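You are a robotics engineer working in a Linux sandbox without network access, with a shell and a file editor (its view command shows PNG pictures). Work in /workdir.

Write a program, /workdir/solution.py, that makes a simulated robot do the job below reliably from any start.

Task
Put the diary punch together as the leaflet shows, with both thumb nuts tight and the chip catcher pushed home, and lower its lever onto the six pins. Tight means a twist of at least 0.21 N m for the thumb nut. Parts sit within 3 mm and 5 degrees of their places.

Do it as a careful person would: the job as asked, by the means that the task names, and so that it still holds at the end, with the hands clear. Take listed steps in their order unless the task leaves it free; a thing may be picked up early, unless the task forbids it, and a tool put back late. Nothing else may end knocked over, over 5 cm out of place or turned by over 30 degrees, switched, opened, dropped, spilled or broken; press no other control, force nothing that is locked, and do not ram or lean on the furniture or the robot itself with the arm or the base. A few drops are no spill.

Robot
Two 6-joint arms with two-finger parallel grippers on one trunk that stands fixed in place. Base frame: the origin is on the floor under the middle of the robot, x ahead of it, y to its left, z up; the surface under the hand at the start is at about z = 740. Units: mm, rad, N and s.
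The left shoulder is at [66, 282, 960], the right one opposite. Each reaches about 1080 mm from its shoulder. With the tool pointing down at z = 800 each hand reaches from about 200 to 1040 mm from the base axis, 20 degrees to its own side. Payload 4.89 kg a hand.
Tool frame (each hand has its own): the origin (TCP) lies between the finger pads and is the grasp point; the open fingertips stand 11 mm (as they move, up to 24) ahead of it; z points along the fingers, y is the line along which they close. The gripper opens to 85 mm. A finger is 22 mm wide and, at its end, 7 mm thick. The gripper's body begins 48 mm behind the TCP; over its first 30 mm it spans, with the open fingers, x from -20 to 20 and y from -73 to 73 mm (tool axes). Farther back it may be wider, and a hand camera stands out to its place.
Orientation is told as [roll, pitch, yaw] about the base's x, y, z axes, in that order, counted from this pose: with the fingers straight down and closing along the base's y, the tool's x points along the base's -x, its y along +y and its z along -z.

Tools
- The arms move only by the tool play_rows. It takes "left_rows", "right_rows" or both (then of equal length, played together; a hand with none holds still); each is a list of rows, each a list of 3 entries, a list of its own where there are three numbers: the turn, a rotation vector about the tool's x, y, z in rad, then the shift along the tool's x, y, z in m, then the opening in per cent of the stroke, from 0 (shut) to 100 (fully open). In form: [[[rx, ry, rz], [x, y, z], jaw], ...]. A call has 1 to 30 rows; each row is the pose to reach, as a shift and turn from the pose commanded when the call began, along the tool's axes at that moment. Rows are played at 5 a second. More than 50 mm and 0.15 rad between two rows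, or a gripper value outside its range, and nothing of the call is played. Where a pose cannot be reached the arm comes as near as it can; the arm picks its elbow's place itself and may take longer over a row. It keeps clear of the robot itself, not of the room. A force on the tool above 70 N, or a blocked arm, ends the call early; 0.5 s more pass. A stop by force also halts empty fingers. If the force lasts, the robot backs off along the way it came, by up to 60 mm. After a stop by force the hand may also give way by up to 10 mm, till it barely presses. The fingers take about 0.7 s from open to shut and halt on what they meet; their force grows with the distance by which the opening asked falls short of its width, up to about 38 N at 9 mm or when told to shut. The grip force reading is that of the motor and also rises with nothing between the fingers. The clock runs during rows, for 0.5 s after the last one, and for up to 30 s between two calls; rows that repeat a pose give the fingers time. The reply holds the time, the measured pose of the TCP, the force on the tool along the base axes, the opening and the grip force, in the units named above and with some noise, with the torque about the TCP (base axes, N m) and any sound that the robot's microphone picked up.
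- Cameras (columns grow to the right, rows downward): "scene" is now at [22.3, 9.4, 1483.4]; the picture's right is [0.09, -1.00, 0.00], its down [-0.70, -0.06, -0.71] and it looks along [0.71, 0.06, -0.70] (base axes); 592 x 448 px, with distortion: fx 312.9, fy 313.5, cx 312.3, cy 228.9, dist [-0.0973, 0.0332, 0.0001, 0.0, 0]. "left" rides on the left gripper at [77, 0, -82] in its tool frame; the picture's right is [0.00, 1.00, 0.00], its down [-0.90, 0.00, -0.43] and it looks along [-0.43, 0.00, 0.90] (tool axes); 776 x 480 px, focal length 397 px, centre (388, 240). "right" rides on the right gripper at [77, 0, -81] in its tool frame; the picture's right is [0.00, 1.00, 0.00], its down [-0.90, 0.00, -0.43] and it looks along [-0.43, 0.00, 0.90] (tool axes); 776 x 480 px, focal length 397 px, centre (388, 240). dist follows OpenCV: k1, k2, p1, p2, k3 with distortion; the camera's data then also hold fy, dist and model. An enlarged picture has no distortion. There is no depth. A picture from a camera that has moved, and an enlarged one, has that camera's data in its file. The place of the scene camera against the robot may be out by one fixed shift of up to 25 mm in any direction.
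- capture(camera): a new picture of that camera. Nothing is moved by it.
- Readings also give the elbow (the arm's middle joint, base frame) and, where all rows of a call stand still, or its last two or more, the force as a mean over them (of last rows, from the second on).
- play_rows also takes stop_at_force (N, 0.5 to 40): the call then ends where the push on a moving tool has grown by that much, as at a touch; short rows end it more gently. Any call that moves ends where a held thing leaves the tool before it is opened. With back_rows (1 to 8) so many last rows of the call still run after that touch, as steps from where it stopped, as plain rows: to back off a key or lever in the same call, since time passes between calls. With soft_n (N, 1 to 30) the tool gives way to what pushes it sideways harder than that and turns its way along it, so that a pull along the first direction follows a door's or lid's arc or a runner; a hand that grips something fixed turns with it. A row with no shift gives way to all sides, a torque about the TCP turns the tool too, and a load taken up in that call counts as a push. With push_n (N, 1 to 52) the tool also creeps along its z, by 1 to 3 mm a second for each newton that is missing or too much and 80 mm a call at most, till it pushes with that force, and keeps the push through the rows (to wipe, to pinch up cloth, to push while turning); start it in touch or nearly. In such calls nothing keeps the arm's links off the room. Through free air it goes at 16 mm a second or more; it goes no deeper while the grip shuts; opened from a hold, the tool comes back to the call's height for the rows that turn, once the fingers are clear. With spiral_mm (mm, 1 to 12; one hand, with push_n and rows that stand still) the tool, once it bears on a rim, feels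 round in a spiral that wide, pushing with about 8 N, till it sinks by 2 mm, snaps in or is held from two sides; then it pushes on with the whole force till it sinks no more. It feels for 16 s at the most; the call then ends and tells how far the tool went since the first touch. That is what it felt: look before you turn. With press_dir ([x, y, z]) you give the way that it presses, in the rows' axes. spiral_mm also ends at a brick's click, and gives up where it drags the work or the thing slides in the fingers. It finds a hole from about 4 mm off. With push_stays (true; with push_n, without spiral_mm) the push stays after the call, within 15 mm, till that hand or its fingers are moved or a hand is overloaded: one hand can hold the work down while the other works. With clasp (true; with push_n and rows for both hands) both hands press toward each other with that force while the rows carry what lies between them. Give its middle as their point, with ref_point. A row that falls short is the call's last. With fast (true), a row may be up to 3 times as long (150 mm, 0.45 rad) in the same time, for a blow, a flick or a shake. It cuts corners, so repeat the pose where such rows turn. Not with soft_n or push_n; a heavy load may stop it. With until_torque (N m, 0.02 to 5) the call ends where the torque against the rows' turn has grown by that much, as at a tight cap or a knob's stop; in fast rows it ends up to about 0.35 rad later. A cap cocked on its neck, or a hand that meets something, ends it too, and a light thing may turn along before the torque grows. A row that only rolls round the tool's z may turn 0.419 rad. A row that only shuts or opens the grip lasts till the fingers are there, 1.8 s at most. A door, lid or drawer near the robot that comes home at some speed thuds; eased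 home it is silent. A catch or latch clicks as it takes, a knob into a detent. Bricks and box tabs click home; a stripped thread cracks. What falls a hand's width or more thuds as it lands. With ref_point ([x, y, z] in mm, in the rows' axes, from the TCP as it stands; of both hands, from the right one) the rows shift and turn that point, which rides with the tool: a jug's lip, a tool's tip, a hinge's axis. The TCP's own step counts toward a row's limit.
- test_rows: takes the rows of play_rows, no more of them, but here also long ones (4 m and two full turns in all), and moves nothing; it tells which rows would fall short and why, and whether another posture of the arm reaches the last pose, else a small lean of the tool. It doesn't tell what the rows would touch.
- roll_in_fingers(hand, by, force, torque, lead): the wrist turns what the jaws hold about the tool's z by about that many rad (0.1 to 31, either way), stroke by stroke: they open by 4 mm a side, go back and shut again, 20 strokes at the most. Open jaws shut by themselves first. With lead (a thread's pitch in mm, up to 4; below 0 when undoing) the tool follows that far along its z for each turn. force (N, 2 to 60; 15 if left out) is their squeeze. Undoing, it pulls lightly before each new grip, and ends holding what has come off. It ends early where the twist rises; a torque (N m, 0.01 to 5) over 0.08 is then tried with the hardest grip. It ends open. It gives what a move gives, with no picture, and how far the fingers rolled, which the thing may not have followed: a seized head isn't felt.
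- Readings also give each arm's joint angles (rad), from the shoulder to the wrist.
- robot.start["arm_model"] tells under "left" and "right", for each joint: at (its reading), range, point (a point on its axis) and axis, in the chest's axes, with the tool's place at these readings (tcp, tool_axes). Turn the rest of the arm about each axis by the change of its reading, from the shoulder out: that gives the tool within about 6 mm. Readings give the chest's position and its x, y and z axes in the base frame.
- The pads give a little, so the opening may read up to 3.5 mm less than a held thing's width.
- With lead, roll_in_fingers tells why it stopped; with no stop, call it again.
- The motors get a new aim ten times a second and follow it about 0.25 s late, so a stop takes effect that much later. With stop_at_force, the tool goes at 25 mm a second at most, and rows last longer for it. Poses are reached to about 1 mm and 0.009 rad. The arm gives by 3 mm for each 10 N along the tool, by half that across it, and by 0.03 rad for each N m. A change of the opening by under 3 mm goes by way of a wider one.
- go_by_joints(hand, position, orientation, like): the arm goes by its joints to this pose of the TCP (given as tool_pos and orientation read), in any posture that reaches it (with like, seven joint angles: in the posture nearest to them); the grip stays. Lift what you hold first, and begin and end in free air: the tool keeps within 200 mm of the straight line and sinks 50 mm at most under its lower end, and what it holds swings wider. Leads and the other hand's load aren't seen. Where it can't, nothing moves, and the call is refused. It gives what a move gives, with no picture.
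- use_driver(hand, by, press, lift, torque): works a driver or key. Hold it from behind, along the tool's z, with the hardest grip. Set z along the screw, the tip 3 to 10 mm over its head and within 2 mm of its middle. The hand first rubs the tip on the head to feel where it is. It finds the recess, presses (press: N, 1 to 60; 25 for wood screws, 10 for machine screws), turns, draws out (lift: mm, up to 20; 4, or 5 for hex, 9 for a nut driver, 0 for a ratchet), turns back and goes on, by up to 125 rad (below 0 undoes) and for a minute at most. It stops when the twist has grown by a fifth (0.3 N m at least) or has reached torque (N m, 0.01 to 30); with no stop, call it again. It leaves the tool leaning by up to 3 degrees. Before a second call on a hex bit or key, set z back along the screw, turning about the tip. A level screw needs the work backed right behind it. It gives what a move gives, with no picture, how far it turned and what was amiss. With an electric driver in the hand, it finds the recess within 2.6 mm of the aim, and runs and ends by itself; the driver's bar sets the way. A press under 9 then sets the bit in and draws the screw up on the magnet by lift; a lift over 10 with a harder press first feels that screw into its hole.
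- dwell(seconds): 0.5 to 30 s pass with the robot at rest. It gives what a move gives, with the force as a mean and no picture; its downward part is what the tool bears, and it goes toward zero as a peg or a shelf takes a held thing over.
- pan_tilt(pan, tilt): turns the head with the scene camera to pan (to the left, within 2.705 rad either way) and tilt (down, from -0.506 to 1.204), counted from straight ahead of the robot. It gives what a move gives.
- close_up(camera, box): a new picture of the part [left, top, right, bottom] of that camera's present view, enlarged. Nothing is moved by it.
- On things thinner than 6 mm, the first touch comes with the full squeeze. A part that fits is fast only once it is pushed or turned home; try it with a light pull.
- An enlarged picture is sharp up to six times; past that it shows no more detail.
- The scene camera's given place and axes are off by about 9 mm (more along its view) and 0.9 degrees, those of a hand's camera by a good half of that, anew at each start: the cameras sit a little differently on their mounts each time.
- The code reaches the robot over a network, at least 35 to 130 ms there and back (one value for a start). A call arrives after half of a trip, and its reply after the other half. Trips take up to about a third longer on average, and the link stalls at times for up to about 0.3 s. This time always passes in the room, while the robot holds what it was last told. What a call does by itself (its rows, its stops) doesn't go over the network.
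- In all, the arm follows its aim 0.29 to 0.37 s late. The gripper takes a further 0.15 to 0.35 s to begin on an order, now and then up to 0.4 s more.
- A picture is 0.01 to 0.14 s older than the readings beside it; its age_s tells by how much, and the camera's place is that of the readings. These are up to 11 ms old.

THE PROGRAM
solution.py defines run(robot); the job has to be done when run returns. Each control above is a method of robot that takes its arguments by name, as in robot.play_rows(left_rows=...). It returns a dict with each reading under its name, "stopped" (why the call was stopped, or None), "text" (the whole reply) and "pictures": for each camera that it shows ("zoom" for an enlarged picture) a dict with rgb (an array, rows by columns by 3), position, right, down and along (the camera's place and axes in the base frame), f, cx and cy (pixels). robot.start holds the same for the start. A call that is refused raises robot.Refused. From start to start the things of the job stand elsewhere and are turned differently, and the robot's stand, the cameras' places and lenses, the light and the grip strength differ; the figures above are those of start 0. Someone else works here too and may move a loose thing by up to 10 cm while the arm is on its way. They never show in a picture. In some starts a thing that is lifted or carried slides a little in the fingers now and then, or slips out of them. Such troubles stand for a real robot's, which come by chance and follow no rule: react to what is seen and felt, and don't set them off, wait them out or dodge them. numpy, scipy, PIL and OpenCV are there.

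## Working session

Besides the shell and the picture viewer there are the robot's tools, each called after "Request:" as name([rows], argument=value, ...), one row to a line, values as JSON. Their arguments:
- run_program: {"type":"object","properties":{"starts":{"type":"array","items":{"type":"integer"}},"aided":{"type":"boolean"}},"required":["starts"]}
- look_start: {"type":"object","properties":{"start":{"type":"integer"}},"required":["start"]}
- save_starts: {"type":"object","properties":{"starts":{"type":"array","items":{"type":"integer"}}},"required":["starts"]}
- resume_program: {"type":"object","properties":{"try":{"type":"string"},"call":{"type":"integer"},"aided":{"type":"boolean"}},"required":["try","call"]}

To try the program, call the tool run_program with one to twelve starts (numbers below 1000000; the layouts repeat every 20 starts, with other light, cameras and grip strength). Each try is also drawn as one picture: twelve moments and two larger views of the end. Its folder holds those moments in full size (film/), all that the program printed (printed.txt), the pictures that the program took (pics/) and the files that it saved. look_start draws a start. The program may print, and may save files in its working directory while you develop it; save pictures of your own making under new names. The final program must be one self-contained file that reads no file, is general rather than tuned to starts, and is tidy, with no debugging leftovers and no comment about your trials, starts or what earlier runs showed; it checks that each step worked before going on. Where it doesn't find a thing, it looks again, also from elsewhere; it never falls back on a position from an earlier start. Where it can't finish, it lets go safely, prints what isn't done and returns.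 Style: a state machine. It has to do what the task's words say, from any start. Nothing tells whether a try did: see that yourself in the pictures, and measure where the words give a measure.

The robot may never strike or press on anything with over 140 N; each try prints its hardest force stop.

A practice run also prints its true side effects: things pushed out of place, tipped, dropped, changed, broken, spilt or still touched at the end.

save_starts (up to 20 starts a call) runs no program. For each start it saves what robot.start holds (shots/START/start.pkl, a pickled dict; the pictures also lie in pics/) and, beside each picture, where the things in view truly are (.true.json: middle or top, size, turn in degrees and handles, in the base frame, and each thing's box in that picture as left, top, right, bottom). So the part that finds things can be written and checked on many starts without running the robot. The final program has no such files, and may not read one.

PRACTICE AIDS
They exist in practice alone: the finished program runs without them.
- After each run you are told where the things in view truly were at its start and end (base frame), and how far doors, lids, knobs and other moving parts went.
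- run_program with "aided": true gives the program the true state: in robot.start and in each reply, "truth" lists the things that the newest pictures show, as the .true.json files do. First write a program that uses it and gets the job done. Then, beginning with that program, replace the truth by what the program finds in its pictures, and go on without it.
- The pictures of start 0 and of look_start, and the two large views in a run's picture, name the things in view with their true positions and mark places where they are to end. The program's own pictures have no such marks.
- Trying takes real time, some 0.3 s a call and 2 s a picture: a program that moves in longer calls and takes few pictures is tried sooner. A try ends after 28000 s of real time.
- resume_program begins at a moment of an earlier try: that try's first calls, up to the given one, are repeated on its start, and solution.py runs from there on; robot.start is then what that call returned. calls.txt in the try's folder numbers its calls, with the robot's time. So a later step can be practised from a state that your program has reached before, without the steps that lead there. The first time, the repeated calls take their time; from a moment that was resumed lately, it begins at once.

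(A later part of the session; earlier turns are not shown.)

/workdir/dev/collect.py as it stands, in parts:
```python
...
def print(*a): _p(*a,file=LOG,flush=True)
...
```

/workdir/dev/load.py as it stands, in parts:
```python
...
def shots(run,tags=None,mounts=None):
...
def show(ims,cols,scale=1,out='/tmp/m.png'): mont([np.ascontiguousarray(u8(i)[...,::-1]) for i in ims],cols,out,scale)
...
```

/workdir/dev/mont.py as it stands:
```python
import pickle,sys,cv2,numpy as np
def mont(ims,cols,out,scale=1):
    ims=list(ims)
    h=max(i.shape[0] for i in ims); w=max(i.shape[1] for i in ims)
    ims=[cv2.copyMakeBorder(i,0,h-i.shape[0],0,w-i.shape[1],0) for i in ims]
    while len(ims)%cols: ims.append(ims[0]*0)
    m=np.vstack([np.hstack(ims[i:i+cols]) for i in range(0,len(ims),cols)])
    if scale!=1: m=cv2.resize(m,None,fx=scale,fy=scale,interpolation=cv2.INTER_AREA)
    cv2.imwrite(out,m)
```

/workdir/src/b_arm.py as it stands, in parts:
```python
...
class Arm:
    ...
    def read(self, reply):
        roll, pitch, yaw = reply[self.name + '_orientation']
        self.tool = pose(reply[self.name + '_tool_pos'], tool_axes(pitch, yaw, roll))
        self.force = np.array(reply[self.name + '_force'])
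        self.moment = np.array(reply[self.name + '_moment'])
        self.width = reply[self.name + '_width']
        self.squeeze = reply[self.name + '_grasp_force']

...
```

```bash
cd /workdir && cat src/c_view.py src/d_sight.py
```

```text
# --------------------------------------------------------------------------
# Pictures
# --------------------------------------------------------------------------

def given_pose(picture):
    axes = np.array([picture['right'], picture['down'], picture['along']]).T
    return pose(picture['position'], Rotation.from_matrix(axes).as_matrix())


def box_corners(xs, ys, zs):
    return np.array([(x, y, z) for x in xs for y in ys for z in zs], float)


def gripper_solids(width):
    """Convex pieces of the gripper at this opening, in the tool's frame."""
    half = width / 2
    tip = np.sqrt(57.0 ** 2 - (half - 5) ** 2) - 32.5
    solids = []
    for side in (1, -1):
        root = box_corners((-12, 12), (side * half, side * (half + 14)), (tip - 38,))
        end = box_corners((-11, 11), (side * half, side * (half + 8)), (tip,))
        joint = box_corners((-20, 20), (side * (half + 2), side * (half + 32)), (tip - 52, tip - 38))
        body = box_corners((-20, 20), (side * 6, side * 73), (-60,))
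        solids += [np.vstack([root, end]), np.vstack([joint, body])]
    return solids


class View:
    """A picture with its camera. A hand's camera is placed by that hand's tool."""

    def __init__(self, picture, arm=None):
        self.rgb = cv2.GaussianBlur(picture['rgb'].astype(np.float32), (0, 0), 0.6)
        self.focal = np.array([picture['f'], picture.get('fy', picture['f'])])
        self.centre = np.array([picture['cx'], picture['cy']]) - 0.5
        self.radial = tuple(picture.get('dist', (0, 0)))[:2]
        self.clear = np.ones(self.rgb.shape[:2], np.uint8)
        self.believed = arm.tool @ arm.mount if arm else given_pose(picture)
        self.camera = self.believed
        if arm:
            for solid in gripper_solids(arm.width):
                self.cover(place(arm.tool, solid))

    @property
    def eye(self):
        return self.camera[:3, 3]

    def pixels(self, points):
        seen = (np.asarray(points, float) - self.eye) @ self.camera[:3, :3]
        flat = seen[..., :2] / np.maximum(seen[..., 2:], 1.0)
        if any(self.radial):
            square = np.minimum((flat ** 2).sum(-1, keepdims=True), 4.0)
            flat = flat * (1 + self.radial[0] * square + self.radial[1] * square ** 2)
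        return flat * self.focal + self.centre

    def scale(self, point):
        """Pixels to the mm at this point."""
        return self.focal[0] / max((point - self.eye) @ self.camera[:3, 2], 1.0)

    def at_height(self, point, z):
        """The point at height z that lies on the same line of sight."""
        ray = np.asarray(point) - self.eye
        return self.eye + ray * (z - self.eye[2]) / ray[2]

    def cover(self, solid):
        """Leaves out of account what lies behind this convex solid."""
        corners = np.clip(self.pixels(solid), -2e4, 2e4)
        cv2.fillConvexPoly(self.clear, cv2.convexHull(np.round(corners).astype(np.int32)), 0)

    @staticmethod
    def sample(image, pixels, method=cv2.INTER_LINEAR):
        pixels = np.clip(pixels, -1e4, 1e4).astype(np.float32)
        return cv2.remap(image, pixels[..., 0], pixels[..., 1], method)

    def shows(self, pixels):
        return self.sample(self.clear, pixels, cv2.INTER_NEAREST) > 0

    def colours(self, points):
        return self.sample(self.rgb, self.pixels(points)[None])[0]


# --------------------------------------------------------------------------
# What the things look like
# --------------------------------------------------------------------------

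def bevelled(xs, ys, zs, bevel):
    spans = np.array([xs, ys, zs], float)
    return np.vstack([box_corners(*(spans + np.outer(1 - axis, (bevel, -bevel)))) for axis in np.eye(3)])


def cylinder(radius, zs, at=(0, 0), corners=20):
    angles = np.linspace(0, 2 * np.pi, corners, endpoint=False)
    return np.array([(at[0] + radius * np.cos(angle), at[1] + radius * np.sin(angle), z)
                     for z in zs for angle in angles])


def blueness(colours):
    return colours[..., 2] - colours[..., 1]


def redness(colours):
    return colours[..., 0] - colours[..., 1]


def yellowness(colours):
    return 100 * np.log((colours[..., 1] + 15) / (colours[..., 2] + 15))


def darkness(colours):
    return -80 * np.log(colours.mean(-1) + 15)


def blackness(colours):
    return colours.min(-1) - 1.3 * colours.max(-1)


@dataclass
class Thing:
    """A thing's looks.

    `outlines`: pairs of convex solids and a shade that is higher within their joint
    outline than outside it (None: any contrast). The first one is searched for from
    above, at the height `level`, within `margin` of it or else on the `face`.
    """
    name: str
    outlines: list
    level: float
    yaws: np.ndarray
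    grain: float
    margin: float = 0.0
    face: np.ndarray = None


def bar(name, thickness, bore):
    holes = ([cylinder(bore, [thickness], (0, y)) for y in PIN_HOLES_Y]
             + [cylinder(bore + 1.2, [thickness], (0, y)) for y in (-STUD_Y, STUD_Y)])
    top = box_corners((-15, 15), (-92, 92), [thickness])
    return Thing(name, [(holes, darkness), ([top], None)], thickness, np.radians(np.arange(-90, 90, 2)),
                 grain=1.25, face=top * (0.75, 0.95, 1))


PUNCH = Thing('punch', [
    ([bevelled((-125.2, 100.2), (-100.2, 100.2), (-0.5, PLATE_TOP), 1),
      bevelled((TUNNEL_MOUTH, 80.2), (-96.2, 96.2), (0, BLOCK_TOP), 0.4),
      bevelled((52.2, 78), (20.4, 31.9), (0, 112.7), 2),
      bevelled((52.2, 78), (-31.9, -20.4), (0, 112.7), 2)], blueness),
    ([box_corners((-7.6, 7.6), (-62, 62), [BLOCK_TOP])], darkness),
    ([cylinder(4.2, [6.5], (-112.3, y)) for y in (-88.2, 88.2)], redness)],
    level=15, yaws=np.radians(np.arange(-42, 43, 3)), grain=4, margin=30)
CATCHER = Thing('chip catcher', [
    ([bevelled((-33.2, 33.2), (-60.3, 60.3), (-0.5, 21.2), 2.8),
      bevelled((-55, -25), (-9, 9), (2, 19.5), 1.7)], redness)],
    level=12, yaws=np.radians(np.arange(-180, 180, 5)), grain=2, margin=12)
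DIE = bar('die plate', DIE_THICK, 2.8)
GUIDE = bar('pin guide', GUIDE_THICK, 3.15)
NUT = Thing('thumb nut', [
    ([cylinder(13.6, (5, NUT_HEIGHT), corners=36)], blackness),
    ([cylinder(4.4, [NUT_HEIGHT])], darkness)],
    level=11, yaws=np.zeros(1), grain=1, margin=9)
PIN = Thing('pin', [
    ([cylinder(5.4, (PIN_LENGTH - PIN_HEAD + 0.5, PIN_LENGTH - 0.4))], yellowness),
    ([cylinder(5.7, [PIN_LENGTH - 0.4])], None)],
    level=PIN_LENGTH - PIN_HEAD / 2, yaws=np.zeros(1), grain=0.75, margin=6)


# --------------------------------------------------------------------------
# Finding and measuring them
# --------------------------------------------------------------------------

def top_view(view, middle, half, grain):
    """The picture laid out flat on a level square. Gives its points, colours and what is seen."""
    steps = np.arange(-half, half + grain, grain)
    points = middle + np.stack([*np.meshgrid(steps, steps), np.zeros((len(steps),) * 2)], -1)
    pixels = view.pixels(points)
    return points, view.sample(view.rgb, pixels), view.shows(pixels)


def stencil(solids, yaw, grain, size):
    mask = np.zeros((2 * size + 1,) * 2, np.uint8)
    for solid in solids:
        corners = (solid @ turn(Z * yaw).T)[:, :2] / grain + size
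        cv2.fillConvexPoly(mask, cv2.convexHull(np.round(16 * corners).astype(np.int32)), 1, shift=4)
    return mask


def spot(view, thing, middle, half, most=4):
    """Rough poses of things like this one that stand on a level square, best first."""
    solids, shade = thing.outlines[0]
    points, colours, seen = top_view(view, middle + Z * thing.level, half, thing.grain)
    if not seen.any():
        return []
    shades = shade(colours)
    shades = np.where(seen, shades - np.median(shades[seen]), 0).astype(np.float32)
    size = int((np.linalg.norm(np.vstack(solids)[:, :2], axis=1).max() + 10 + thing.margin) / thing.grain)

    padded = (fft.next_fast_len(len(shades) + size, real=True),) * 2
    plain, squared = fft.rfft2(shades, padded), fft.rfft2(shades ** 2, padded)

    def means(mask, *spectra):
        kernel = fft.rfft2(mask[::-1, ::-1].astype(np.float32) / int(mask.sum()), padded)
        kept = slice(size, size + len(shades))
        return [fft.irfft2(spectrum * kernel, padded)[kept, kept] for spectrum in spectra]

    best, best_yaw = np.zeros_like(shades), np.zeros_like(shades)
    for yaw in thing.yaws:
        inside = stencil(solids, yaw, thing.grain, size)
        if thing.face is None:
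            window = cv2.distanceTransform(1 - inside, cv2.DIST_L2, 3) * thing.grain < thing.margin
        else:
            window = stencil([thing.face], yaw, thing.grain, size)
        level, square = means(window, plain, squared)
        scatter = np.sqrt(np.maximum(square - level ** 2, 0) + SHADE_NOISE ** 2)
        balance = float(np.sqrt(inside.sum() / (window.sum() - inside.sum())))
        likeness = (means(inside, plain)[0] - level) * balance / scatter
        best_yaw[likeness > best] = yaw
        best = np.maximum(best, likeness)
    found = []
    while len(found) < most and best.max() > 0.45:
        peak = np.unravel_index(best.argmax(), best.shape)
        found.append(upright(points[peak] - Z * thing.level, best_yaw[peak]))
        spot.scores.append(best.max())
        best[np.linalg.norm(points - points[peak], axis=-1) < 22] = 0
    return found
spot.scores = []


def trace(view, frame, solids):
    """Points of the solids on their joint outline in a picture, with its outward normals."""
    points, normals, borders = [], [], []
    for solid in solids:
        pixels = view.pixels(place(frame, solid))
        order = cv2.convexHull(pixels.astype(np.float32), returnPoints=False)[:, 0]
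        corners, pixels = solid[order], pixels[order]
        sides = np.roll(pixels, -1, 0) - pixels
        outward = unit(sides[:, ::-1] * (1, -1))
        ends = np.concatenate([[0], np.cumsum(np.linalg.norm(sides, axis=1))])
        along = np.linspace(0, ends[-1], int(np.clip(ends[-1] / 3, 16, 300)), endpoint=False) + 0.01
        side = np.clip(np.searchsorted(ends, along) - 1, 0, len(sides) - 1)
        share = (along - ends[side]) / np.maximum(np.diff(ends)[side], 1e-6)
        points.append(corners[side] + share[:, None] * (np.roll(corners, -1, 0) - corners)[side])
        normals.append(outward[side])
        borders.append((outward, (outward * pixels).sum(1)))
    points, normals = np.vstack(points), np.vstack(normals)
    outside = view.pixels(place(frame, points)) + 1.5 * normals
    free = view.shows(outside[None])[0]
    for outward, offsets in borders:
        free &= (outside @ outward.T > offsets).any(1)
    return points[free], normals[free]


def nearby_edges(view, pixels, normals, shade, reach):
    """Where the picture has an edge within `reach` pixels along each normal, and how strong."""
    step = max(reach / 12, 0.5)
    offsets = step * np.arange(-round(reach / step) - 3, round(reach / step) + 4)
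    lines = pixels[:, None] + offsets[:, None] * normals[:, None]
    colours = view.sample(view.rgb, lines)
    if shade is None:
        drop = np.linalg.norm(colours[:, :-4] - colours[:, 4:], axis=-1) / 2
    else:
        drop = shade(colours[:, :-4]) - shade(colours[:, 4:])
    seen = view.shows(lines)
    drop, offsets = drop * (seen[:, :-4] & seen[:, 4:]), offsets[2:-2]
    peaks = (drop[:, 1:-1] >= drop[:, :-2]) & (drop[:, 1:-1] >= drop[:, 2:])
    merit = drop[:, 1:-1] * peaks * (1 - 0.5 * (offsets[1:-1] / offsets[-1]) ** 2)
    rows, best = np.arange(len(drop)), merit.argmax(1) + 1
    before, peak, after = drop[rows, best - 1], drop[rows, best], drop[rows, best + 1]
    offset = offsets[best] + step * np.clip((after - before) / (2 * (2 * peak - before - after) + 1e-6), -1, 1)
    return pixels + offset[:, None] * normals, merit.max(1)


@dataclass
class Sighting:
    """A measured pose, with the share of each outline that the pictures bear out."""
    frame: np.ndarray
    support: list
    mount_error: np.ndarray = None


def measure(views, thing, guess, spread, reach, calibrate=False):
    """Fits a thing's outlines to the edges in the pictures.

    `spread`: how far off the guess may be along and about its own axes. `reach`: how
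    far from their places the edges are looked for. With `calibrate` the way that
    the camera sits on its mount is fitted too.
    """
    spread = np.concatenate([spread, MOUNT_SPREAD if calibrate else []])
    state = np.zeros(len(spread))

    def frame_at(state):
        change = state * spread
        if calibrate:
            for view in views:
                view.camera = view.believed @ nudge(change[6:])
        return guess @ nudge(change[:6])

    def misses(state):
        frame = frame_at(state)
        return np.concatenate([((view.pixels(place(frame, points)) - edges) * normals).sum(1) / scale
                               for view, scale, points, normals, edges in matches])

    for reach in np.geomspace(reach, 1.0, 5):
        frame, matches, strengths, owners = frame_at(state), [], [], []
        for view in views:
            scale = view.scale(place(frame, Z * thing.level))
            for number, (solids, shade) in enumerate(thing.outlines):
                points, normals = trace(view, frame, solids)
                if len(points):
                    edges, strength = nearby_edges(view, view.pixels(place(frame, points)), normals,
                                                   shade, max(reach * scale, 2.0))
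                    matches.append((view, scale, points, normals, edges))
                    strengths.append(strength)
                    owners += [number] * len(points)
        if not matches:
            return Sighting(guess, [0.0] * len(thing.outlines))
        strengths, owners = np.concatenate(strengths), np.array(owners)
        for _ in range(3):
            miss = misses(state)
            slopes = np.array([misses(state + 1e-3 * axis) - miss for axis in np.eye(len(state))]) / 1e-3
            weights = np.clip(strengths / 12, 0, 1) ** 2 / (1 + (miss / (0.3 * reach)) ** 2) / reach ** 2
            state = state - np.linalg.solve((slopes * weights) @ slopes.T + np.eye(len(state)),
                                            (slopes * weights) @ miss + state)
    scales = np.concatenate([np.full(len(points), scale) for _, scale, points, _, _ in matches])
    borne_out = (np.abs(misses(state)) < 0.3 + 0.6 / scales) & (strengths > 5)
    support = [borne_out[owners == number].sum() / max((owners == number).sum(), 16)
               for number in range(len(thing.outlines))]
    measure.debug = matches, misses(state), strengths
    return Sighting(frame_at(state), support, nudge((state * spread)[6:]) if calibrate else None)
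```

```bash
cd /workdir && cat dev/collect.py
```

```text
# ---- aided data collection
import pickle
np.set_printoptions(suppress=True,precision=1)
META=[]
LOG=open('log.txt','w')
_p=print
def print(*a): _p(*a,file=LOG,flush=True)
class Spy:
    def __init__(s,r): s.r=r; s.start=r.start; s.Refused=r.Refused; s.tag=''; s.truth={}; s.last=r.start
    def __getattr__(s,n):
        f=getattr(s.r,n)
        def g(**k):
            r=f(**k)
            if 't' in r: s.last=r
            if r.get('stopped') and 'changed by' not in r['stopped']: print('   stop:',r['t'],r['stopped'][:110])
            ex=[l for l in r['text'].split('\n') if 'sound' in l or 'heard' in l or 'thud' in l or 'click' in l or 'crack' in l]
            if ex: print('   sound:',ex)
            if n in('capture','close_up'):
                p=list(r['pictures'].values())[0]
                s.seen=r.get('truth',[])
                META.append(dict(tag=s.tag,cam=k['camera'],pic={a:b for a,b in p.items() if a!='rgb'},truth=s.seen,read={a:b for a,b in s.last.items() if a not in('pictures','text','truth','arm_model')}))
            return r
        return g
def run(robot):
    robot=Spy(robot)
    try: main(robot)
    except Exception as e: print('ABORT',repr(e),robot.tag)
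    finally: pickle.dump(META,open('meta.pkl','wb'))
def main(robot):
    L,R=Arm(robot,'left'),Arm(robot,'right')
    P=upright([815,50,740],0)
    def travel(a,T,step=35):
        z=910; way=[]
        s=a.aim; s=shifted(s,Z*max(0,z-s[2,3])); e=shifted(T,Z*max(0,z-T[2,3]))
        way=[s]
        if gap(s,e)[0]>90:
            if s[0,3]>825: way.append(shifted(s,X*(815-s[0,3])))
            if gap(s,e)[1]>2.4: way.append(pose(blend(way[-1],e,.5)[:3,3]*[0,1,1]+[750,0,0],tool_axes()))
            if e[0,3]>825: way.append(shifted(e,X*(815-e[0,3])))
        a.move(*way,e,T,step=step)
    def viewpose(a,pt,dist,pitch,yaw):
        for k in range(20):
            A=turn(-Y*0.04*k)@tool_axes(pitch,yaw); T=pose(np.array(pt)-A@(CAMERA_AT+dist*unit([-0.36,0,0.93])),A)
            if a.spare_reach(T)>20: return T
    def look(a,tag,around=None):
        robot.tag=tag; a.look(around); return robot.seen
    def park(a): a.opening=85; travel(a,pose([540,a.side*430,1000],tool_axes()))
    def find(a,name,tag,near=None,skip=()):
        c=[t for t in look(a,tag) if t['name']==name and not(abs(t['centre'][0]-815)<5 and abs(t['centre'][1]-50)<85 and t['centre'][2]>800)]
        if not c: raise Setback('not seen '+name)
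        if near is not None: c.sort(key=lambda t:np.linalg.norm(np.array(t['centre'][:2])-near[:2]))
        t=c[0]; T=upright([*t['centre'][:2],t['foot_top_z'][0]],np.radians(t['yaw']+90))
        if t['tilt']>8: print('TILTED',t); raise RuntimeError
        if 'catch' in name: T=T@pose([11,0,0])
        if name in('thumb nut','punch pin'): T=pose(T[:3,3])
        return T
    def rel(a,name,tag,around=None):
        c=sorted([t for t in look(a,tag,around) if t['name']==name],key=lambda t:np.linalg.norm(np.array(t['centre'])-a.tool[:3,3]))
        if not c: print('   not listed',name); return None
        t=c[0]; q=place(inverse(a.tool),t['centre']); print('  ',tag,robot.last['t'],'in hand',q,'tilt',t['tilt'],'w',a.width,'TILT' if t['tilt']>2 else ''); return q
    park(R)
    for a in (L,R):
        a.opening=85
        for dist,pitch,yaw in ((320,0.1,0),(270,0.15,-1.5),(270,-0.65,-0.2),(280,-0.1,0.7)):
            travel(a,viewpose(a,[800,50,760],dist,pitch,yaw*a.side)); look(a,'calib')
        travel(a,viewpose(a,[780,50+a.side*230,750],380,0.2,0)); look(a,'survey')
        park(a)
    def pick(a,name,G,opening,zone,near=None,above=70,mid=[0,0,10]):
        a.opening=85
        travel(a,viewpose(a,zone,380,0.2,0)) if near is None or name!='punch pin' else None
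        T=find(a,name,'survey '+name,near) if name!='punch pin' else pose(near)
        if name=='thumb nut' and T[1,3]<-225: G=upright([0,0,0],np.pi/2)@G
        a.opening=opening
        for k in range(3):
            travel(a,shifted(T@G,Z*above))
            T2=find(a,name,'hover '+name,T[:3,3]); d=gap(T,T2)[0]; T=T2
            if d<4: break
            print('MOVED',name,d)
        if name in('thumb nut','punch pin'): look(a,'hoverzoom '+name,place(T,box_corners((-25,25),(-25,25),(0,50 if 'pin' in name else 20))))
        a.move(shifted(T@G,Z*45))
        if a.feel(-45*Z,6): raise Setback('bump')
        a.grip(0)
        if a.width<5: raise Setback('empty')
        H=inverse(a.tool)@T; H[1,3]=0
        zoom=None if name in('chip catcher','die plate','pin guide') else place(T,box_corners((-18,18),(-18,18),(-8,52 if 'pin' in name else 25)))
        q0=rel(a,name,'gripped '+name,zoom)
        zt=None if zoom is None else place(inverse(a.tool),zoom)
        a.move(shifted(a.aim,Z*40),step=15)
        if a.width<5: raise Setback('lost on lift')
        def check(tag):
            q=rel(a,name,tag+' '+name,None if zt is None else place(a.tool,zt))
            if a.width<5: raise Setback('lost')
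            d=np.zeros(3) if q is None or q0 is None else q-q0
            if np.linalg.norm(d)>1.6: print('SLID',name,d); return shifted(H,d)
            return H
        return H,check,G
    def attempt(a,f):
        for k in range(4):
            try: return f()
            except Setback as e:
                print('SETBACK',robot.last['t'],e,a.tool[:3,3]); a.opening=40; a.move(shifted(a.aim,Z*40),free=False)
                print([(t['name'][-5:],t['centre'],t.get('tilt')) for t in look(a,'setback') if np.linalg.norm(np.array(t['centre'][:2])-a.tool[:2,3])<110 and t['name'][-4:]==f.__name__[-4:] or t.get('tilt',0)>3])
        raise RuntimeError
    def catcher():
        A=tool_axes(-0.3); G=pose(np.array([-47,0,6])-24*A[:,2],A)
        H,check,G=pick(L,'chip catcher',G,36,[720,280,750])
        at=lambda x,z:P@pose([x,0,z])@inverse(H)
        travel(L,at(-93,40),25); H=check('carried')
        L.move(at(-93,12),step=15); L.feel(-10*Z,3,3); L.move(shifted(L.aim,1.5*Z)); L.feel(100*X,15)
        print('catcher',place(inverse(P),(L.tool@H)[:3,3])); L.grip(34); L.move(shifted(L.aim,[-20,0,60])); L.opening=85
        travel(L,viewpose(L,[780,50,760],220,0,0)); look(L,'placed chip catcher')
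    attempt(L,catcher)
    for name,up,seat in (('die plate',25,36),('pin guide',29,45)):
        def bar():
            G=pose([0,0,up],tool_axes(0,-np.pi/2))
            H,check,G=pick(L,name,G,42,[820,280,750])
            at=lambda z:P@pose([0,0,z])@inverse(H)
            travel(L,at(95),25); H=check('carried')
            L.move(at(77),step=8); L.settle(at(77)); L.feel(-(77-seat+3)*Z,6,4)
            z=place(inverse(P),(L.tool@H)[:3,3]); print(name,z)
            if z[2]>seat+3: L.search_hole(10,4); print(' spiral',place(inverse(P),(L.tool@H)[:3,3]))
            L.grip(38); L.move(shifted(L.aim,Z*60)); L.opening=85
            travel(L,viewpose(L,[815,50,790],220,0.1,0)); look(L,'placed '+name)
        attempt(L,bar)
    for a,o in ((L,R),(R,L)):
        park(o)
        def nut():
            G=pose([0,0,29],tool_axes()); stud=place(P,[0,a.side*78,0])
            H,check,G=pick(a,'thumb nut',G,38,[680,-110,750] if a is L else [720,-170,750],near=np.array([60,420.,0]))
            mid=-a.side*0.4
            at=lambda z:P@upright([0,a.side*78,z],mid-heading(G@pose(axes=tool_axes())))@inverse(H)
            travel(a,at(95),25); H=check('carried')
            a.move(at(77),step=8); a.settle(at(77)); a.feel(-12*Z,4,3)
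            print('nut',place(inverse(P),(a.tool@H)[:3,3]))
            a.grip(36)
            tool=lambda yaw,z:pose(stud+Z*z,tool_axes(0,yaw))
            z=101; total=0
            for k in range(18):
                a.move(tool(mid+1.5,z),swing=0.4,rest=3)
                if k%5==0: look(a,'on stud',place(P,box_corners((-18,18),(a.side*78-18,a.side*78+18),(60,95))))
                a.grip(24.5); sq=a.squeeze
                st=a.play(a.rows_to([tool(mid-1.5,z-0.9)],10,0.4)+[tool(mid-1.5,z-0.9)],until_torque=0.12)
                print('  stroke',k,robot.last['t'],a.tool[:3,3]-stud,round(heading(a.tool@pose(axes=tool_axes())),2),sq,a.force,a.moment[2],bool(st))
                a.grip(36); z=max(z-0.55,94)
                if st: break
            a.move(tool(mid+0.8,z),swing=0.4,rest=3); a.grip(0); ms=[]
            for k in range(1,17):
                a.move(tool(mid+0.8-0.1*k,z),swing=0.04,rest=0,free=False); ms.append(float(a.moment[2]))
                if a.moment[2]>0.45: break
            print('TIGHT',a.squeeze,ms)
            a.grip(36)
            a.move(tool(mid,z),swing=0.4)
            print([(t['centre'],t['yaw']) for t in look(a,'tight',place(P,box_corners((-18,18),(a.side*78-18,a.side*78+18),(60,95)))) if 'nut' in t['name']])
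            a.move(shifted(a.aim,Z*60))
        attempt(a,nut)
    a=R; a.opening=85
    travel(a,viewpose(a,[835,-170,780],260,0.1,0)); look(a,'survey pins')
    A=turn(X*0.35)@tool_axes(0,np.pi/2); G=pose(np.array([0,0,41])-17*A[:,2],A)
    for c,y in zip([(810,-130),(810,-170),(810,-210),(860,-130),(860,-170),(860,-210)],PIN_HOLES_Y[::-1]):
        def pin():
            H,check,G=pick(a,'punch pin',G,28,None,near=np.array([*c,745.]),above=50)
            at=lambda x,z:P@pose([x,y,z])@inverse(H)
            travel(a,at(-32,85),25); H=check('carried')
            a.move(at(0,80),at(0,68),step=10); a.settle(at(0,68),H[:3,3]); a.feel(-22*Z,3,2)
            z=place(inverse(P),(a.tool@H)[:3,3]); print('pin',z-[0,y,0])
            if z[2]>58: a.search_hole(5,4); print(' spiral',place(inverse(P),(a.tool@H)[:3,3])-[0,y,0])
            a.grip(20); a.move(shifted(a.aim,Z*40)); look(a,'placed pin')
        attempt(a,pin)
    park(a); L.opening=85
    travel(L,viewpose(L,[815,50,810],230,-0.4,0)); look(L,'all pins')
    travel(L,viewpose(L,[930,50,920],330,-0.8,0)); look(L,'lever')
    z=unit([0.45,-0.75,-0.48])
    def cage(th):
        u=np.array([-np.cos(th),0,np.sin(th)]); x=-unit(u-z*(u@z))
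        return P@pose(HINGE+168*u-2*z,np.array([x,np.cross(z,x),z]).T)
    T=cage(LEVER_OPEN); L.opening=60
    L.move(pose([800,170,1050],T[:3,:3]),shifted(T,-70*z)); look(L,'lever near')
    print('lever feel',L.feel(70*z,5)); L.grip(26); look(L,'lever caged')
    print('lever',L.play(L.rows_to([cage(t) for t in np.radians(np.linspace(125,65,25))[1:]],9,.1),stop_at_force=15),L.force)
    print('lever',L.play(L.rows_to([cage(t) for t in np.radians(np.linspace(65,5,25))[1:]],9,.1),stop_at_force=15),L.force)
    print('lever',L.play(L.rows_to([cage(t) for t in np.radians(np.linspace(5,-4,19))[1:]],9,.1),stop_at_force=3),L.force,L.tool[:3,3])
    L.grip(50); L.move(shifted(L.aim,-80*z)); L.opening=85
    L.move(shifted(L.aim,Z*60))
    travel(L,viewpose(L,[790,50,820],300,-0.2,0)); look(L,'lever down')
    park(L)
    robot.tag='scene end'; robot.capture(camera='scene')
```

```bash
cd /workdir && cat dev/load.py dev/t_find.py dev/t_hand.py dev/t_cal.py dev/pr.sh; ls runs | tail -5; nproc; free -g
```

```text
import pickle,glob,os,sys,json,time,numpy as np
from PIL import Image
sys.path.insert(0,'/workdir/dev')
from mont import mont
for f in sorted(glob.glob('/workdir/src/[a-e]_*.py')): exec(compile(open(f).read(),f,'exec'))
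np.set_printoptions(suppress=True,precision=2,linewidth=160)
class FakeArm:
    def __init__(s,name,read,mount):
        s.name=name; s.mount=mount
        r,p,y=read[name+'_orientation']; s.tool=pose(read[name+'_tool_pos'],tool_axes(p,y,r)); s.width=read[name+'_width']
def shots(run,tags=None,mounts=None):
    d=run if os.path.isdir(run) else glob.glob('/workdir/data/*'+run+'*')[0]
    meta=pickle.load(open(d+'/meta.pkl','rb'))
    files=[f for f in sorted(glob.glob(d+'/pics/*.png')) if not os.path.basename(f).startswith('000_')]
    if mounts is None and os.path.exists(d+'/mounts.pkl'): mounts=pickle.load(open(d+'/mounts.pkl','rb'))
    out=[]
    if not mounts:
        mounts={}
        for m in meta:
            if m['cam']!='scene' and m['cam'] not in mounts: mounts[m['cam']]=inverse(FakeArm(m['cam'],m['read'],0).tool)@given_pose(m['pic'])
    for i,(m,f) in enumerate(zip(meta,files)):
        if tags and not any(m['tag'].startswith(t) for t in tags): continue
        p=dict(m['pic']); p['rgb']=np.array(Image.open(f).convert('RGB'))
        arm=None if m['cam']=='scene' else FakeArm(m['cam'],m['read'],mounts[m['cam']])
        v=View(p,arm); v.tag=m['tag']; v.truth=m['truth']; v.arm=arm; v.cam=m['cam']; v.i=i; v.run=os.path.basename(d); v.picture=p
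        out.append(v)
    return out
RUNS=sorted(glob.glob('/workdir/data/*'))
def u8(a): return np.clip(a,0,255).astype(np.uint8)
def show(ims,cols,scale=1,out='/tmp/m.png'): mont([np.ascontiguousarray(u8(i)[...,::-1]) for i in ims],cols,out,scale)
P0=upright([815,50,740],0)
def draw(v,thing,frame,im=None,col=(255,0,255)):
    im=u8(v.rgb).copy() if im is None else im
    for solids,_ in thing.outlines:
        p,n=trace(v,frame,solids)
        for q in v.pixels(place(frame,p)): cv2.circle(im,(int(round(q[0])),int(round(q[1]))),0,col,-1)
    return im
def resid(v,k=2,box=None):
    im=cv2.resize(u8(v.rgb),None,fx=k,fy=k,interpolation=cv2.INTER_CUBIC)
    ms,miss,st=measure.debug; i=0
    for view,scale,points,normals,edges in ms:
        m=miss[i:i+len(points)]; i+=len(points)
        if view is not v: continue
        for e,n,d in zip(edges,normals,m):
            a=(e+n*d*scale+0.5)*k-0.5; b=a-n*d*10*k
            cv2.line(im,tuple(int(round(x)) for x in a),tuple(int(round(x)) for x in b),(255,255,0) if d<0 else (255,0,255),1)
    return im
NAMES={'chip catcher':'CATCHER','die plate':'DIE','pin guide':'GUIDE','thumb nut':'NUT','punch pin':'PIN'}
def truths(v,name):
    out=[]
    for t in v.truth:
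        if t['name']!=name: continue
        T=upright([*t['centre'][:2],t['foot_top_z'][0]],np.radians(t['yaw']+90) if name not in('thumb nut','punch pin') else 0)
        if 'catch' in name:
            T=T@pose([11,0,0])
        out.append(T)
    return out
def axis_hit(v,z=740):
    return v.at_height(v.eye+v.camera[:3,2],z)
def crop(im,v,pt,r=60,size=240):
    c=v.pixels(pt); k=size/(2*r*v.scale(pt)); M=np.array([[k,0,size/2-k*c[0]],[0,k,size/2-k*c[1]]]); return cv2.warpAffine(im,M,(size,size),flags=cv2.INTER_LINEAR)
exec(open('/workdir/dev/load.py').read())
CASES={'c':('chip catcher',['survey chip','hover chip','survey die'],740,(5,5,.5,0,0,.1)),'d':('die plate',['survey chip','survey die','hover die','survey pin g'],752,(4,4,8,0,0,.05)),'g':('pin guide',['survey chip','survey die','survey pin g','hover pin g'],740,(4,4,8,0,0,.05)),
'n':('thumb nut',['survey th','hover th','hoverzoom th','survey pins'],740,(4,4,.5,0,0,0)),'p':('punch pin',['survey th','survey pins','near punch'],745,(3,3,.5,0,0,0))}
for key in sys.argv[1]:
    name,tags,z,spread=CASES[key]; th=globals()[NAMES[name]]; TP=[];FP=[];miss=[];t0=time.time();n=0
    for run in RUNS:
        for v in shots(run,tags):
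            n+=1; spot.scores.clear(); ts=[T for T in truths(v,name) if abs(T[2,3]-z)<3]
            oth=truths(v,{'d':'pin guide','g':'die plate'}.get(key,''))
            c=spot(v,th,axis_hit(v,z),260,8 if key in 'pn' else 3); hit=set()
            for g,sc in zip(c,spot.scores):
                s=measure([v],th,g,spread,5); d=[gap(s.frame,T)[0] for T in ts]
                lum=np.median(v.colours(place(s.frame,[[x,y,th.level] for x in(-9,9) for y in range(-80,81,8)])).mean(-1))/np.median(v.rgb.mean(-1)[v.clear>0])
                if d and min(d)<4: k=int(np.argmin(d)); hit.add(k); TP.append([sc,*s.support,lum,*(s.frame[:3,3]-ts[k][:3,3]),np.degrees(wrapped(2*(heading(s.frame)-heading(ts[k])))/2)])
                elif not any(gap(s.frame,T)[0]<25 for T in oth): FP.append(([sc,*s.support,lum],v.run[-7:],v.i,s.frame[:3,3].round()))
            for k,T in enumerate(ts):
                if k not in hit and v.shows(v.pixels(place(T,np.vstack(th.outlines[0][0])))[None]).all() and np.linalg.norm(T[:2,3]-axis_hit(v,z)[:2])<240: miss.append((v.run[-7:],v.i,v.tag,T[:2,3]))
    TP=np.array(TP); print(name,len(TP),'time',round((time.time()-t0)/n,2)); print(np.percentile(TP,[0,5,50,95,100],axis=0))
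    print(' miss',len(miss),miss[:6]); FP.sort(key=lambda f:-np.mean(f[0][:-1])); print(' FP',len(FP))
    for f in FP[:5]: print('  ',np.array(f[0]),*f[1:])
exec(open('/workdir/dev/load.py').read())
rng=np.random.default_rng(0); ims=[]
HP=Thing('pin',PIN.outlines+[([cylinder(3,(0,15)),cylinder(4.6,(17,35))],None)],30,[0],1)
for name,tag in (('chip catcher','carried chip'),('die plate','carried die'),('pin guide','carried pin g'),('thumb nut','carried th'),('punch pin','carried punch'),('punch pin','gripped punch')):
    th=globals()[NAMES[name]]; E=[];E2=[]
    if th is PIN: th=HP
    for run in RUNS:
        for v in shots(run,[tag]):
            ts=truths(v,name)
            if not ts: continue
            T=min(ts,key=lambda T:gap(T,v.arm.tool)[0])
            # frame with its y along the closing axis, origin between the pads
            A=v.arm.tool; y=unit(A[:3,1]*[1,1,0]); Gs=pose(A[:3,3]+15*A[:3,2],np.array([np.cross(y,Z),y,Z]).T)
            if th in(NUT,HP): T=pose(T[:3,3],Gs[:3,:3])
            rel=inverse(Gs)@T; rel[1,3]=0; T=Gs@rel
            t2=Thing(th.name,[([place(rel,s) for s in sol],sh) for sol,sh in th.outlines],0,[0],1)
            for k in range(3):
                d=np.zeros(6) if k==0 else rng.normal(size=6)*[1.5,0,2.5,0,.05,0]
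                s=measure([v],t2,Gs@nudge(d),(2,.3,2,.005,.06,.005) if k==0 else (3,.3,3,.005,.1,.005),6)
                F=s.frame@rel; e=inverse(Gs)[:3,:3]@(F[:3,3]-T[:3,3]); (E2 if k else E).append([*e,np.degrees(turn_vector((inverse(Gs)@s.frame)[:3,:3])[1]),*s.support])
                if k==0 and th is HP and len(E)%3==0: ims.append(resid(v,1)[:,240:540])
    E=np.array(E);E2=np.array(E2); print(tag,len(E),'\n  mean',E.mean(0),'sd',E.std(0),'min',E.min(0)[4:],'\n  from off: med',np.median(E2,0)[:4],'p90',np.percentile(np.abs(E2-E.mean(0)),90,axis=0)[:4])
show(ims[:6],6)
exec(open('/workdir/dev/load.py').read())
E=[]
for run in RUNS:
    vs=shots(run,['calib'],{})
    if not vs: continue
    M={}
    for cam in('left','right'):
        w=[v for v in vs if v.cam==cam]
        g=spot(w[0],PUNCH,np.array([800,50,740.]),300,1)
        s=measure(w,PUNCH,g[0],(10,10,5,0,0,.05),14,True)
        E.append(np.r_[s.frame[:3,3]-P0[:3,3],np.degrees(heading(s.frame)),s.support])
        M[cam]=w[0].arm.mount@s.mount_error
    pickle.dump(M,open(run+'/mounts.pkl','wb'))
E=np.array(E); print(E.mean(0),E.std(0),E.min(0),E.max(0),sep='\n')
sed 's/stopped in row \([0-9]*\).*changed.*/STOP \1/' runs/$1*/printed.txt | cut -c1-${2:-260}
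018_start6
018_start7
018_start8
018_start9
019_start13
2
               total        used        free      shared  buff/cache   available
Mem:               3           0           3           0           0           3
Swap:              0           0           0
```

View /workdir/start0/pics/000_scene.png

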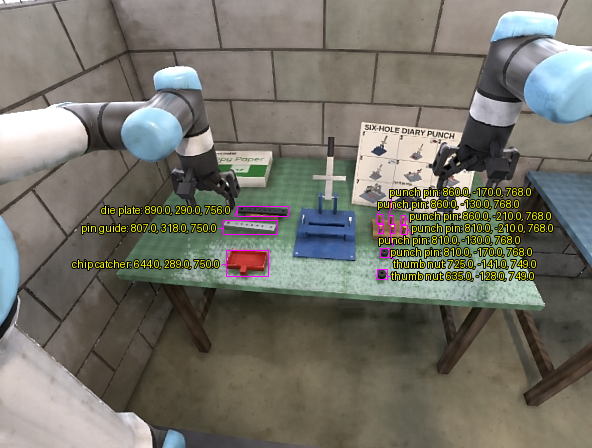

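```bash
cd /workdir && cat > /tmp/a.py <<'E'
exec(open('/workdir/dev/load.py').read())
vs=shots('018_start7')
print([(v.i,v.tag) for v in vs])
pick=[]
for t in ('survey chip','hover chip','gripped chip','hover die','gripped die','gripped pin g','survey thumb','hover thumb','gripped thumb','survey pins','hover punch','gripped punch'):
    w=[v for v in vs if v.tag.startswith(t)]
    if w: pick.append(w[0].rgb)
show(pick,3,0.62)
E
python3 /tmp/a.py
```

```text
[(0, 'calib'), (1, 'calib'), (2, 'calib'), (3, 'calib'), (4, 'survey'), (5, 'calib'), (6, 'calib'), (7, 'calib'), (8, 'calib'), (9, 'survey'), (10, 'survey chip catcher'), (11, 'hover chip catcher'), (12, 'gripped chip catcher'), (13, 'carried chip catcher'), (14, 'placed chip catcher'), (15, 'survey die plate'), (16, 'hover die plate'), (17, 'gripped die plate'), (18, 'carried die plate'), (19, 'placed die plate'), (20, 'survey pin guide'), (21, 'hover pin guide'), (22, 'gripped pin guide'), (23, 'carried pin guide'), (24, 'placed pin guide'), (25, 'survey thumb nut'), (26, 'hover thumb nut'), (27, 'hoverzoom thumb nut'), (28, 'gripped thumb nut'), (29, 'carried thumb nut'), (30, 'on stud'), (31, 'on stud'), (32, 'on stud'), (33, 'tight'), (34, 'survey thumb nut'), (35, 'hover thumb nut'), (36, 'hoverzoom thumb nut'), (37, 'gripped thumb nut'), (38, 'carried thumb nut'), (39, 'on stud'), (40, 'on stud'), (41, 'setback'), (42, 'survey thumb nut'), (43, 'setback'), (44, 'survey thumb nut'), (45, 'setback'), (46, 'survey thumb nut'), (47, 'setback')]
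```

View /tmp/m.png

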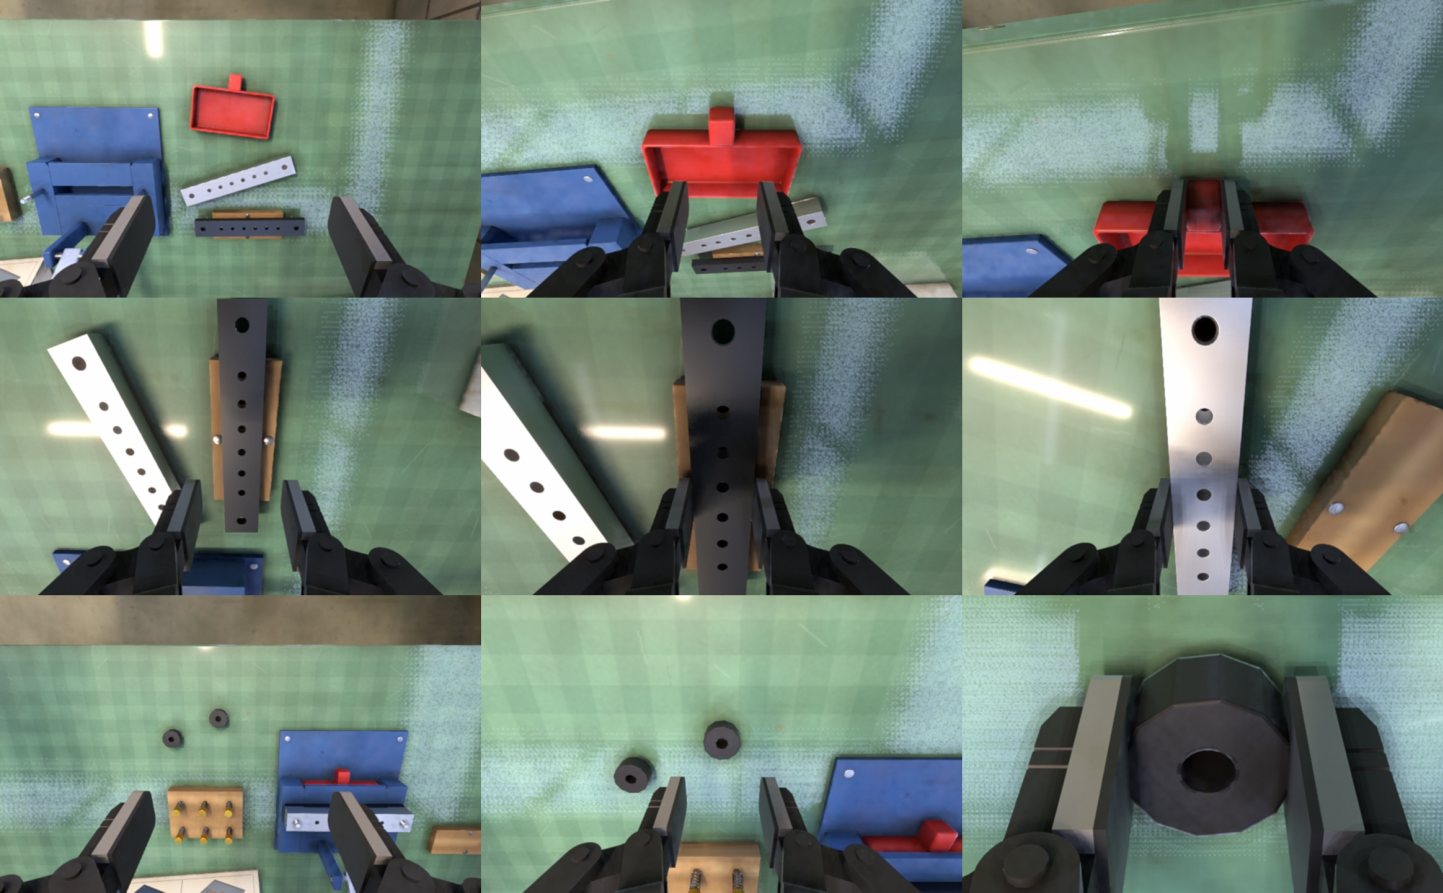

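```bash
cd /workdir && for k in '^catcher' '^die plate' '^pin guide' '^nut' '^pin \[' '^ spiral' '^lever' '^TIGHT' 'SETBACK' 'stop:'; do echo "== $k"; cat data/*/log.txt 2>/dev/null | grep -E "$k" | cut -c1-170 | head -${N:-14}; done; cat dev/exp.py; python3 - <<'E'
import pickle,numpy as np
s=pickle.load(open('shots/0/start.pkl','rb'))
print(s['arm_model']['left']['range']); print([k for k in s])
E
```

```text
== ^catcher
catcher [-7.7  0.1  6.3]
catcher [-8.3  0.5  6.3]
catcher [-7.8  0.1  5.9]
catcher [-7.8 -1.1  7.4]
catcher [-7.5 -0.3  6.7]
catcher [-8.  -0.2  7.2]
catcher [-7.9 -0.2  7. ]
catcher [-7.7  0.   6.8]
catcher [-7.4  0.1  6.7]
catcher [-7.7 -1.   6.3]
catcher [-8.4  0.   6.1]
catcher [-7.3 -0.2  6.7]
catcher [-8.  -0.8  6.8]
catcher [-7.7 -1.1  7.2]
== ^die plate
die plate [-0.3  0.6 36. ]
die plate [ 0.2  0.2 35.9]
die plate [-0.6  0.  36.3]
die plate [ 0.4  0.4 36. ]
die plate [ 0.4  0.7 36.1]
die plate [ 0.7 -0.8 36. ]
die plate [-0.3 -0.4 36.2]
die plate [-0.  -0.  36.1]
die plate [-0.5 -0.3 48.6]
die plate [-0.1 -0.  36.2]
die plate [ 0.8 -0.3 36.1]
die plate [-0.2 -0.4 36. ]
die plate [-0.6  0.7 36.1]
die plate [-0.2  0.3 35.9]
== ^pin guide
pin guide [-0.8  0.2 44.8]
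pin guide [-0.1  0.6 45.1]
pin guide [ 0.5 -0.1 45. ]
pin guide [ 0.5  0.1 45.1]
pin guide [ 0.5  0.  45.2]
pin guide [-0.2 -0.2 45.2]
pin guide [ 0.  -0.2 45.2]
pin guide [ 0.1 -0.4 45.1]
pin guide [-0.4 -0.  55.8]
pin guide [-0.3 -0.7 45.1]
pin guide [-0.6  0.1 45.1]
pin guide [-0.2 -0.1 44.9]
pin guide [-0.8 -0.7 45.3]
pin guide [ 0.2  0.2 44.8]
== ^nut
nut [ 0.4 77.6 72.6]
nut [ 0.4 77.4 72.3]
nut [ 0.1 77.8 72.4]
nut [  0.2 -77.8  71.9]
nut [-1.  78.2 72.3]
nut [ -0.  -78.3  72.8]
nut [ 0.3 77.7 72.7]
nut [ 0.1 77.7 72.7]
nut [  0.4 -78.1  72.8]
nut [-0.  77.6 72.4]
nut [ -0.2 -78.1  72.7]
nut [ 0.1 77.5 72.4]
nut [  0.  -78.2  72.2]
nut [ 0.1 77.8 72.5]
== ^pin \[
pin [ 0.1 -0.2 49. ]
pin [ 0.4  0.  48.9]
pin [ 0.4  0.  48.9]
pin [-0.1 -0.1 48.7]
pin [ 0.2 -0.2 48.9]
pin [ 0.3  0.4 49. ]
pin [-0.7  0.2 64.7]
pin [-0.1  1.  58.3]
pin [ 0.5  0.3 49. ]
pin [ 0.3  0.4 58. ]
pin [-0.2  0.2 63.4]
pin [-0.1  0.1 62.9]
== ^ spiral
 spiral [ 0.  -1.7 48.2]
 spiral [ 1.1  1.5 47.1]
 spiral [ 0.4  2.3 47.9]
 spiral [ 0.2  0.5 48.9]
 spiral [ 0.9  1.6 48.8]
 spiral [ 0.8 -0.6 35.3]
 spiral [-0.5 -1.9 42. ]
== ^lever
lever feel False
lever None [-0.4 -0.5 -0.7]
lever None [ 0.7  0.7 -1.5]
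lever stopped in row 14 (left hand): the force on the tool changed by as much as was asked; the commanded pose now lies on the row's line, as far along as the tool got [-
lever feel False
lever None [ 0.1  0.  -0.5]
lever None [-0.9  2.3 -2.2]
lever stopped in row 12 (left hand): the force on the tool changed by as much as was asked; the commanded pose now lies on the row's line, as far along as the tool got [-
== ^TIGHT
TIGHT 41.0 [0.29, 0.35, 0.33, 0.5]
TIGHT 40.9 [0.4, 0.48]
TIGHT 19.7 [-0.04, 0.14, 0.15, 0.31, 0.39, 0.31, 0.29, 0.26, 0.19, 0.16, 0.02, 0.0, 0.21, 0.37, 0.28, 0.3]
TIGHT 19.9 [0.23, 0.2, 0.1, 0.11, -0.02, 0.29, 0.29, 0.44, 0.22, 0.28, 0.19, 0.16, 0.11, 0.03, -0.03, 0.36]
TIGHT 40.9 [0.1, 0.07, 0.19, 0.21, 0.31, 0.38, 0.41, 0.63]
TIGHT 40.9 [0.12, 0.14, 0.2, 0.15, 0.36, 0.35, 0.58]
TIGHT 30.1 [0.16, 0.32, 0.22, 0.13, 0.07, 0.37, 0.41, 0.52]
TIGHT 30.3 [0.02, 0.25, 0.33, 0.36, 0.45, 0.58]
TIGHT 24.3 [-0.06, 0.2, 0.28, 0.41, 0.44, 0.43, 0.33, 0.28, 0.21, 0.12, 0.1, 0.05, 0.06, 0.43, 0.32, 0.3]
TIGHT 21.6 [0.11, 0.06, -0.11, 0.13, 0.27, 0.3, 0.38, 0.33, 0.3, 0.23, 0.2, 0.14, 0.1, -0.03, 0.28, 0.36]
TIGHT 21.9 [-0.04, 0.17, 0.22, 0.29, 0.47]
== SETBACK
SETBACK 346.7 bump [ 790.4 -254.9  781.7]
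SETBACK 358.9 bump [ 790.6 -254.4  781.8]
SETBACK 371.1 bump [ 791.  -254.5  781.6]
SETBACK 383.9 bump [ 790.7 -254.2  781.8]
SETBACK 338.9 bump [ 788.3 -260.5  775.7]
SETBACK 351.3 bump [ 788.2 -260.7  775.7]
SETBACK 364.0 bump [ 788.  -261.6  775.6]
SETBACK 376.7 bump [ 787.6 -261.9  775.6]
SETBACK 218.6 the part slipped out of the fingers [814.2 127.9 839.2]
SETBACK 226.7 the left arm fell short of a pose [ 710.6 -175.   965.1]
SETBACK 231.9 the left arm fell short of a pose [ 660.6 -109.5  996.3]
SETBACK 239.1 the left arm fell short of a pose [ 709.6 -182.2  954.5]
SETBACK 158.8 the left arm fell short of a pose [ 702.5 -199.2  934. ]
SETBACK 163.6 the left arm fell short of a pose [ 661.4 -111.2  997. ]
== stop:
   stop: 288.1 stopped in row 9 (left hand): the torque grew by the amount asked; the commanded pose is now the measured one
   stop: 272.8 stopped in row 7 (left hand): the torque grew by the amount asked; the commanded pose is now the measured one
   stop: 293.8 stopped in row 9 (left hand): the torque grew by the amount asked; the commanded pose is now the measured one
   stop: 491.6 stopped in row 8 (right hand): the torque grew by the amount asked; the commanded pose is now the measured one
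   stop: 279.7 stopped in row 7 (left hand): the torque grew by the amount asked; the commanded pose is now the measured one
   stop: 476.4 stopped in row 8 (right hand): the torque grew by the amount asked; the commanded pose is now the measured one
   stop: 537.4 stopped in row 2 (right hand): it sank and bears again, or is held from two sides; the commanded pose is now t
   stop: 677.5 stopped in row 2 (right hand): it sank and bears again, or is held from two sides; the commanded pose is now t
   stop: 705.9 stopped in row 2 (right hand): it sank and bears again, or is held from two sides; the commanded pose is now t
   stop: 218.6 stopped in row 6 (left hand): the held thing left the tool; the commanded pose is now the measured one
   stop: 305.4 stopped in row 8 (left hand): the torque grew by the amount asked; the commanded pose is now the measured one
   stop: 466.1 stopped in row 8 (right hand): the torque grew by the amount asked; the commanded pose is now the measured one
   stop: 116.8 stopped in row 2 (left hand): it sank and bears again, or is held from two sides; the commanded pose is now th
   stop: 163.4 stopped in row 2 (left hand): it sank and bears again, or is held from two sides; the commanded pose is now th

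np.set_printoptions(suppress=True,precision=2)
def run(robot):
    a=Arm(robot,'left')
    def viewpose(pt,dist,pitch,yaw):
        A=tool_axes(pitch,yaw); return pose(np.array(pt)-A@(CAMERA_AT+dist*unit([-0.36,0,0.93])),A)
    for dist,pitch,yaw in ((320,0.1,0),(270,0.15,-1.5),(270,-0.65,-0.2),(280,-0.1,0.7)):
        T=viewpose([800,50,760],dist,pitch,yaw); a.move(shifted(T,Z*30),T)
        for k in range(3):
            r=robot.capture(camera='left'); g=given_pose(r['pictures']['left'])
            if k==0 and yaw==0: print(list(r.keys()),r['text'][:300])
            print(k,a.tool[:3,3]-T[:3,3],g[:3,3],(inverse(a.tool)@g)[:3,3]); a.dwell(0.5)
[[-2.96706, 2.96706], [-1.65806, 1.95477], [0.0, 0.0], [0.03491, 2.86234], [-1.15192, 4.76475], [-2.96706, 2.96706], [-3.05433, 3.05433]]
['stopped', 'text', 't', 'left_tool_pos', 'left_orientation', 'left_force', 'left_moment', 'left_width', 'left_grasp_force', 'left_joint angles', 'left_elbow', 'right_tool_pos', 'right_orientation', 'right_force', 'right_moment', 'right_width', 'right_grasp_force', 'right_joint angles', 'right_elbow', 'chest position', 'chest axes', 'head pan, tilt', 'pictures', 'arm_model']
```

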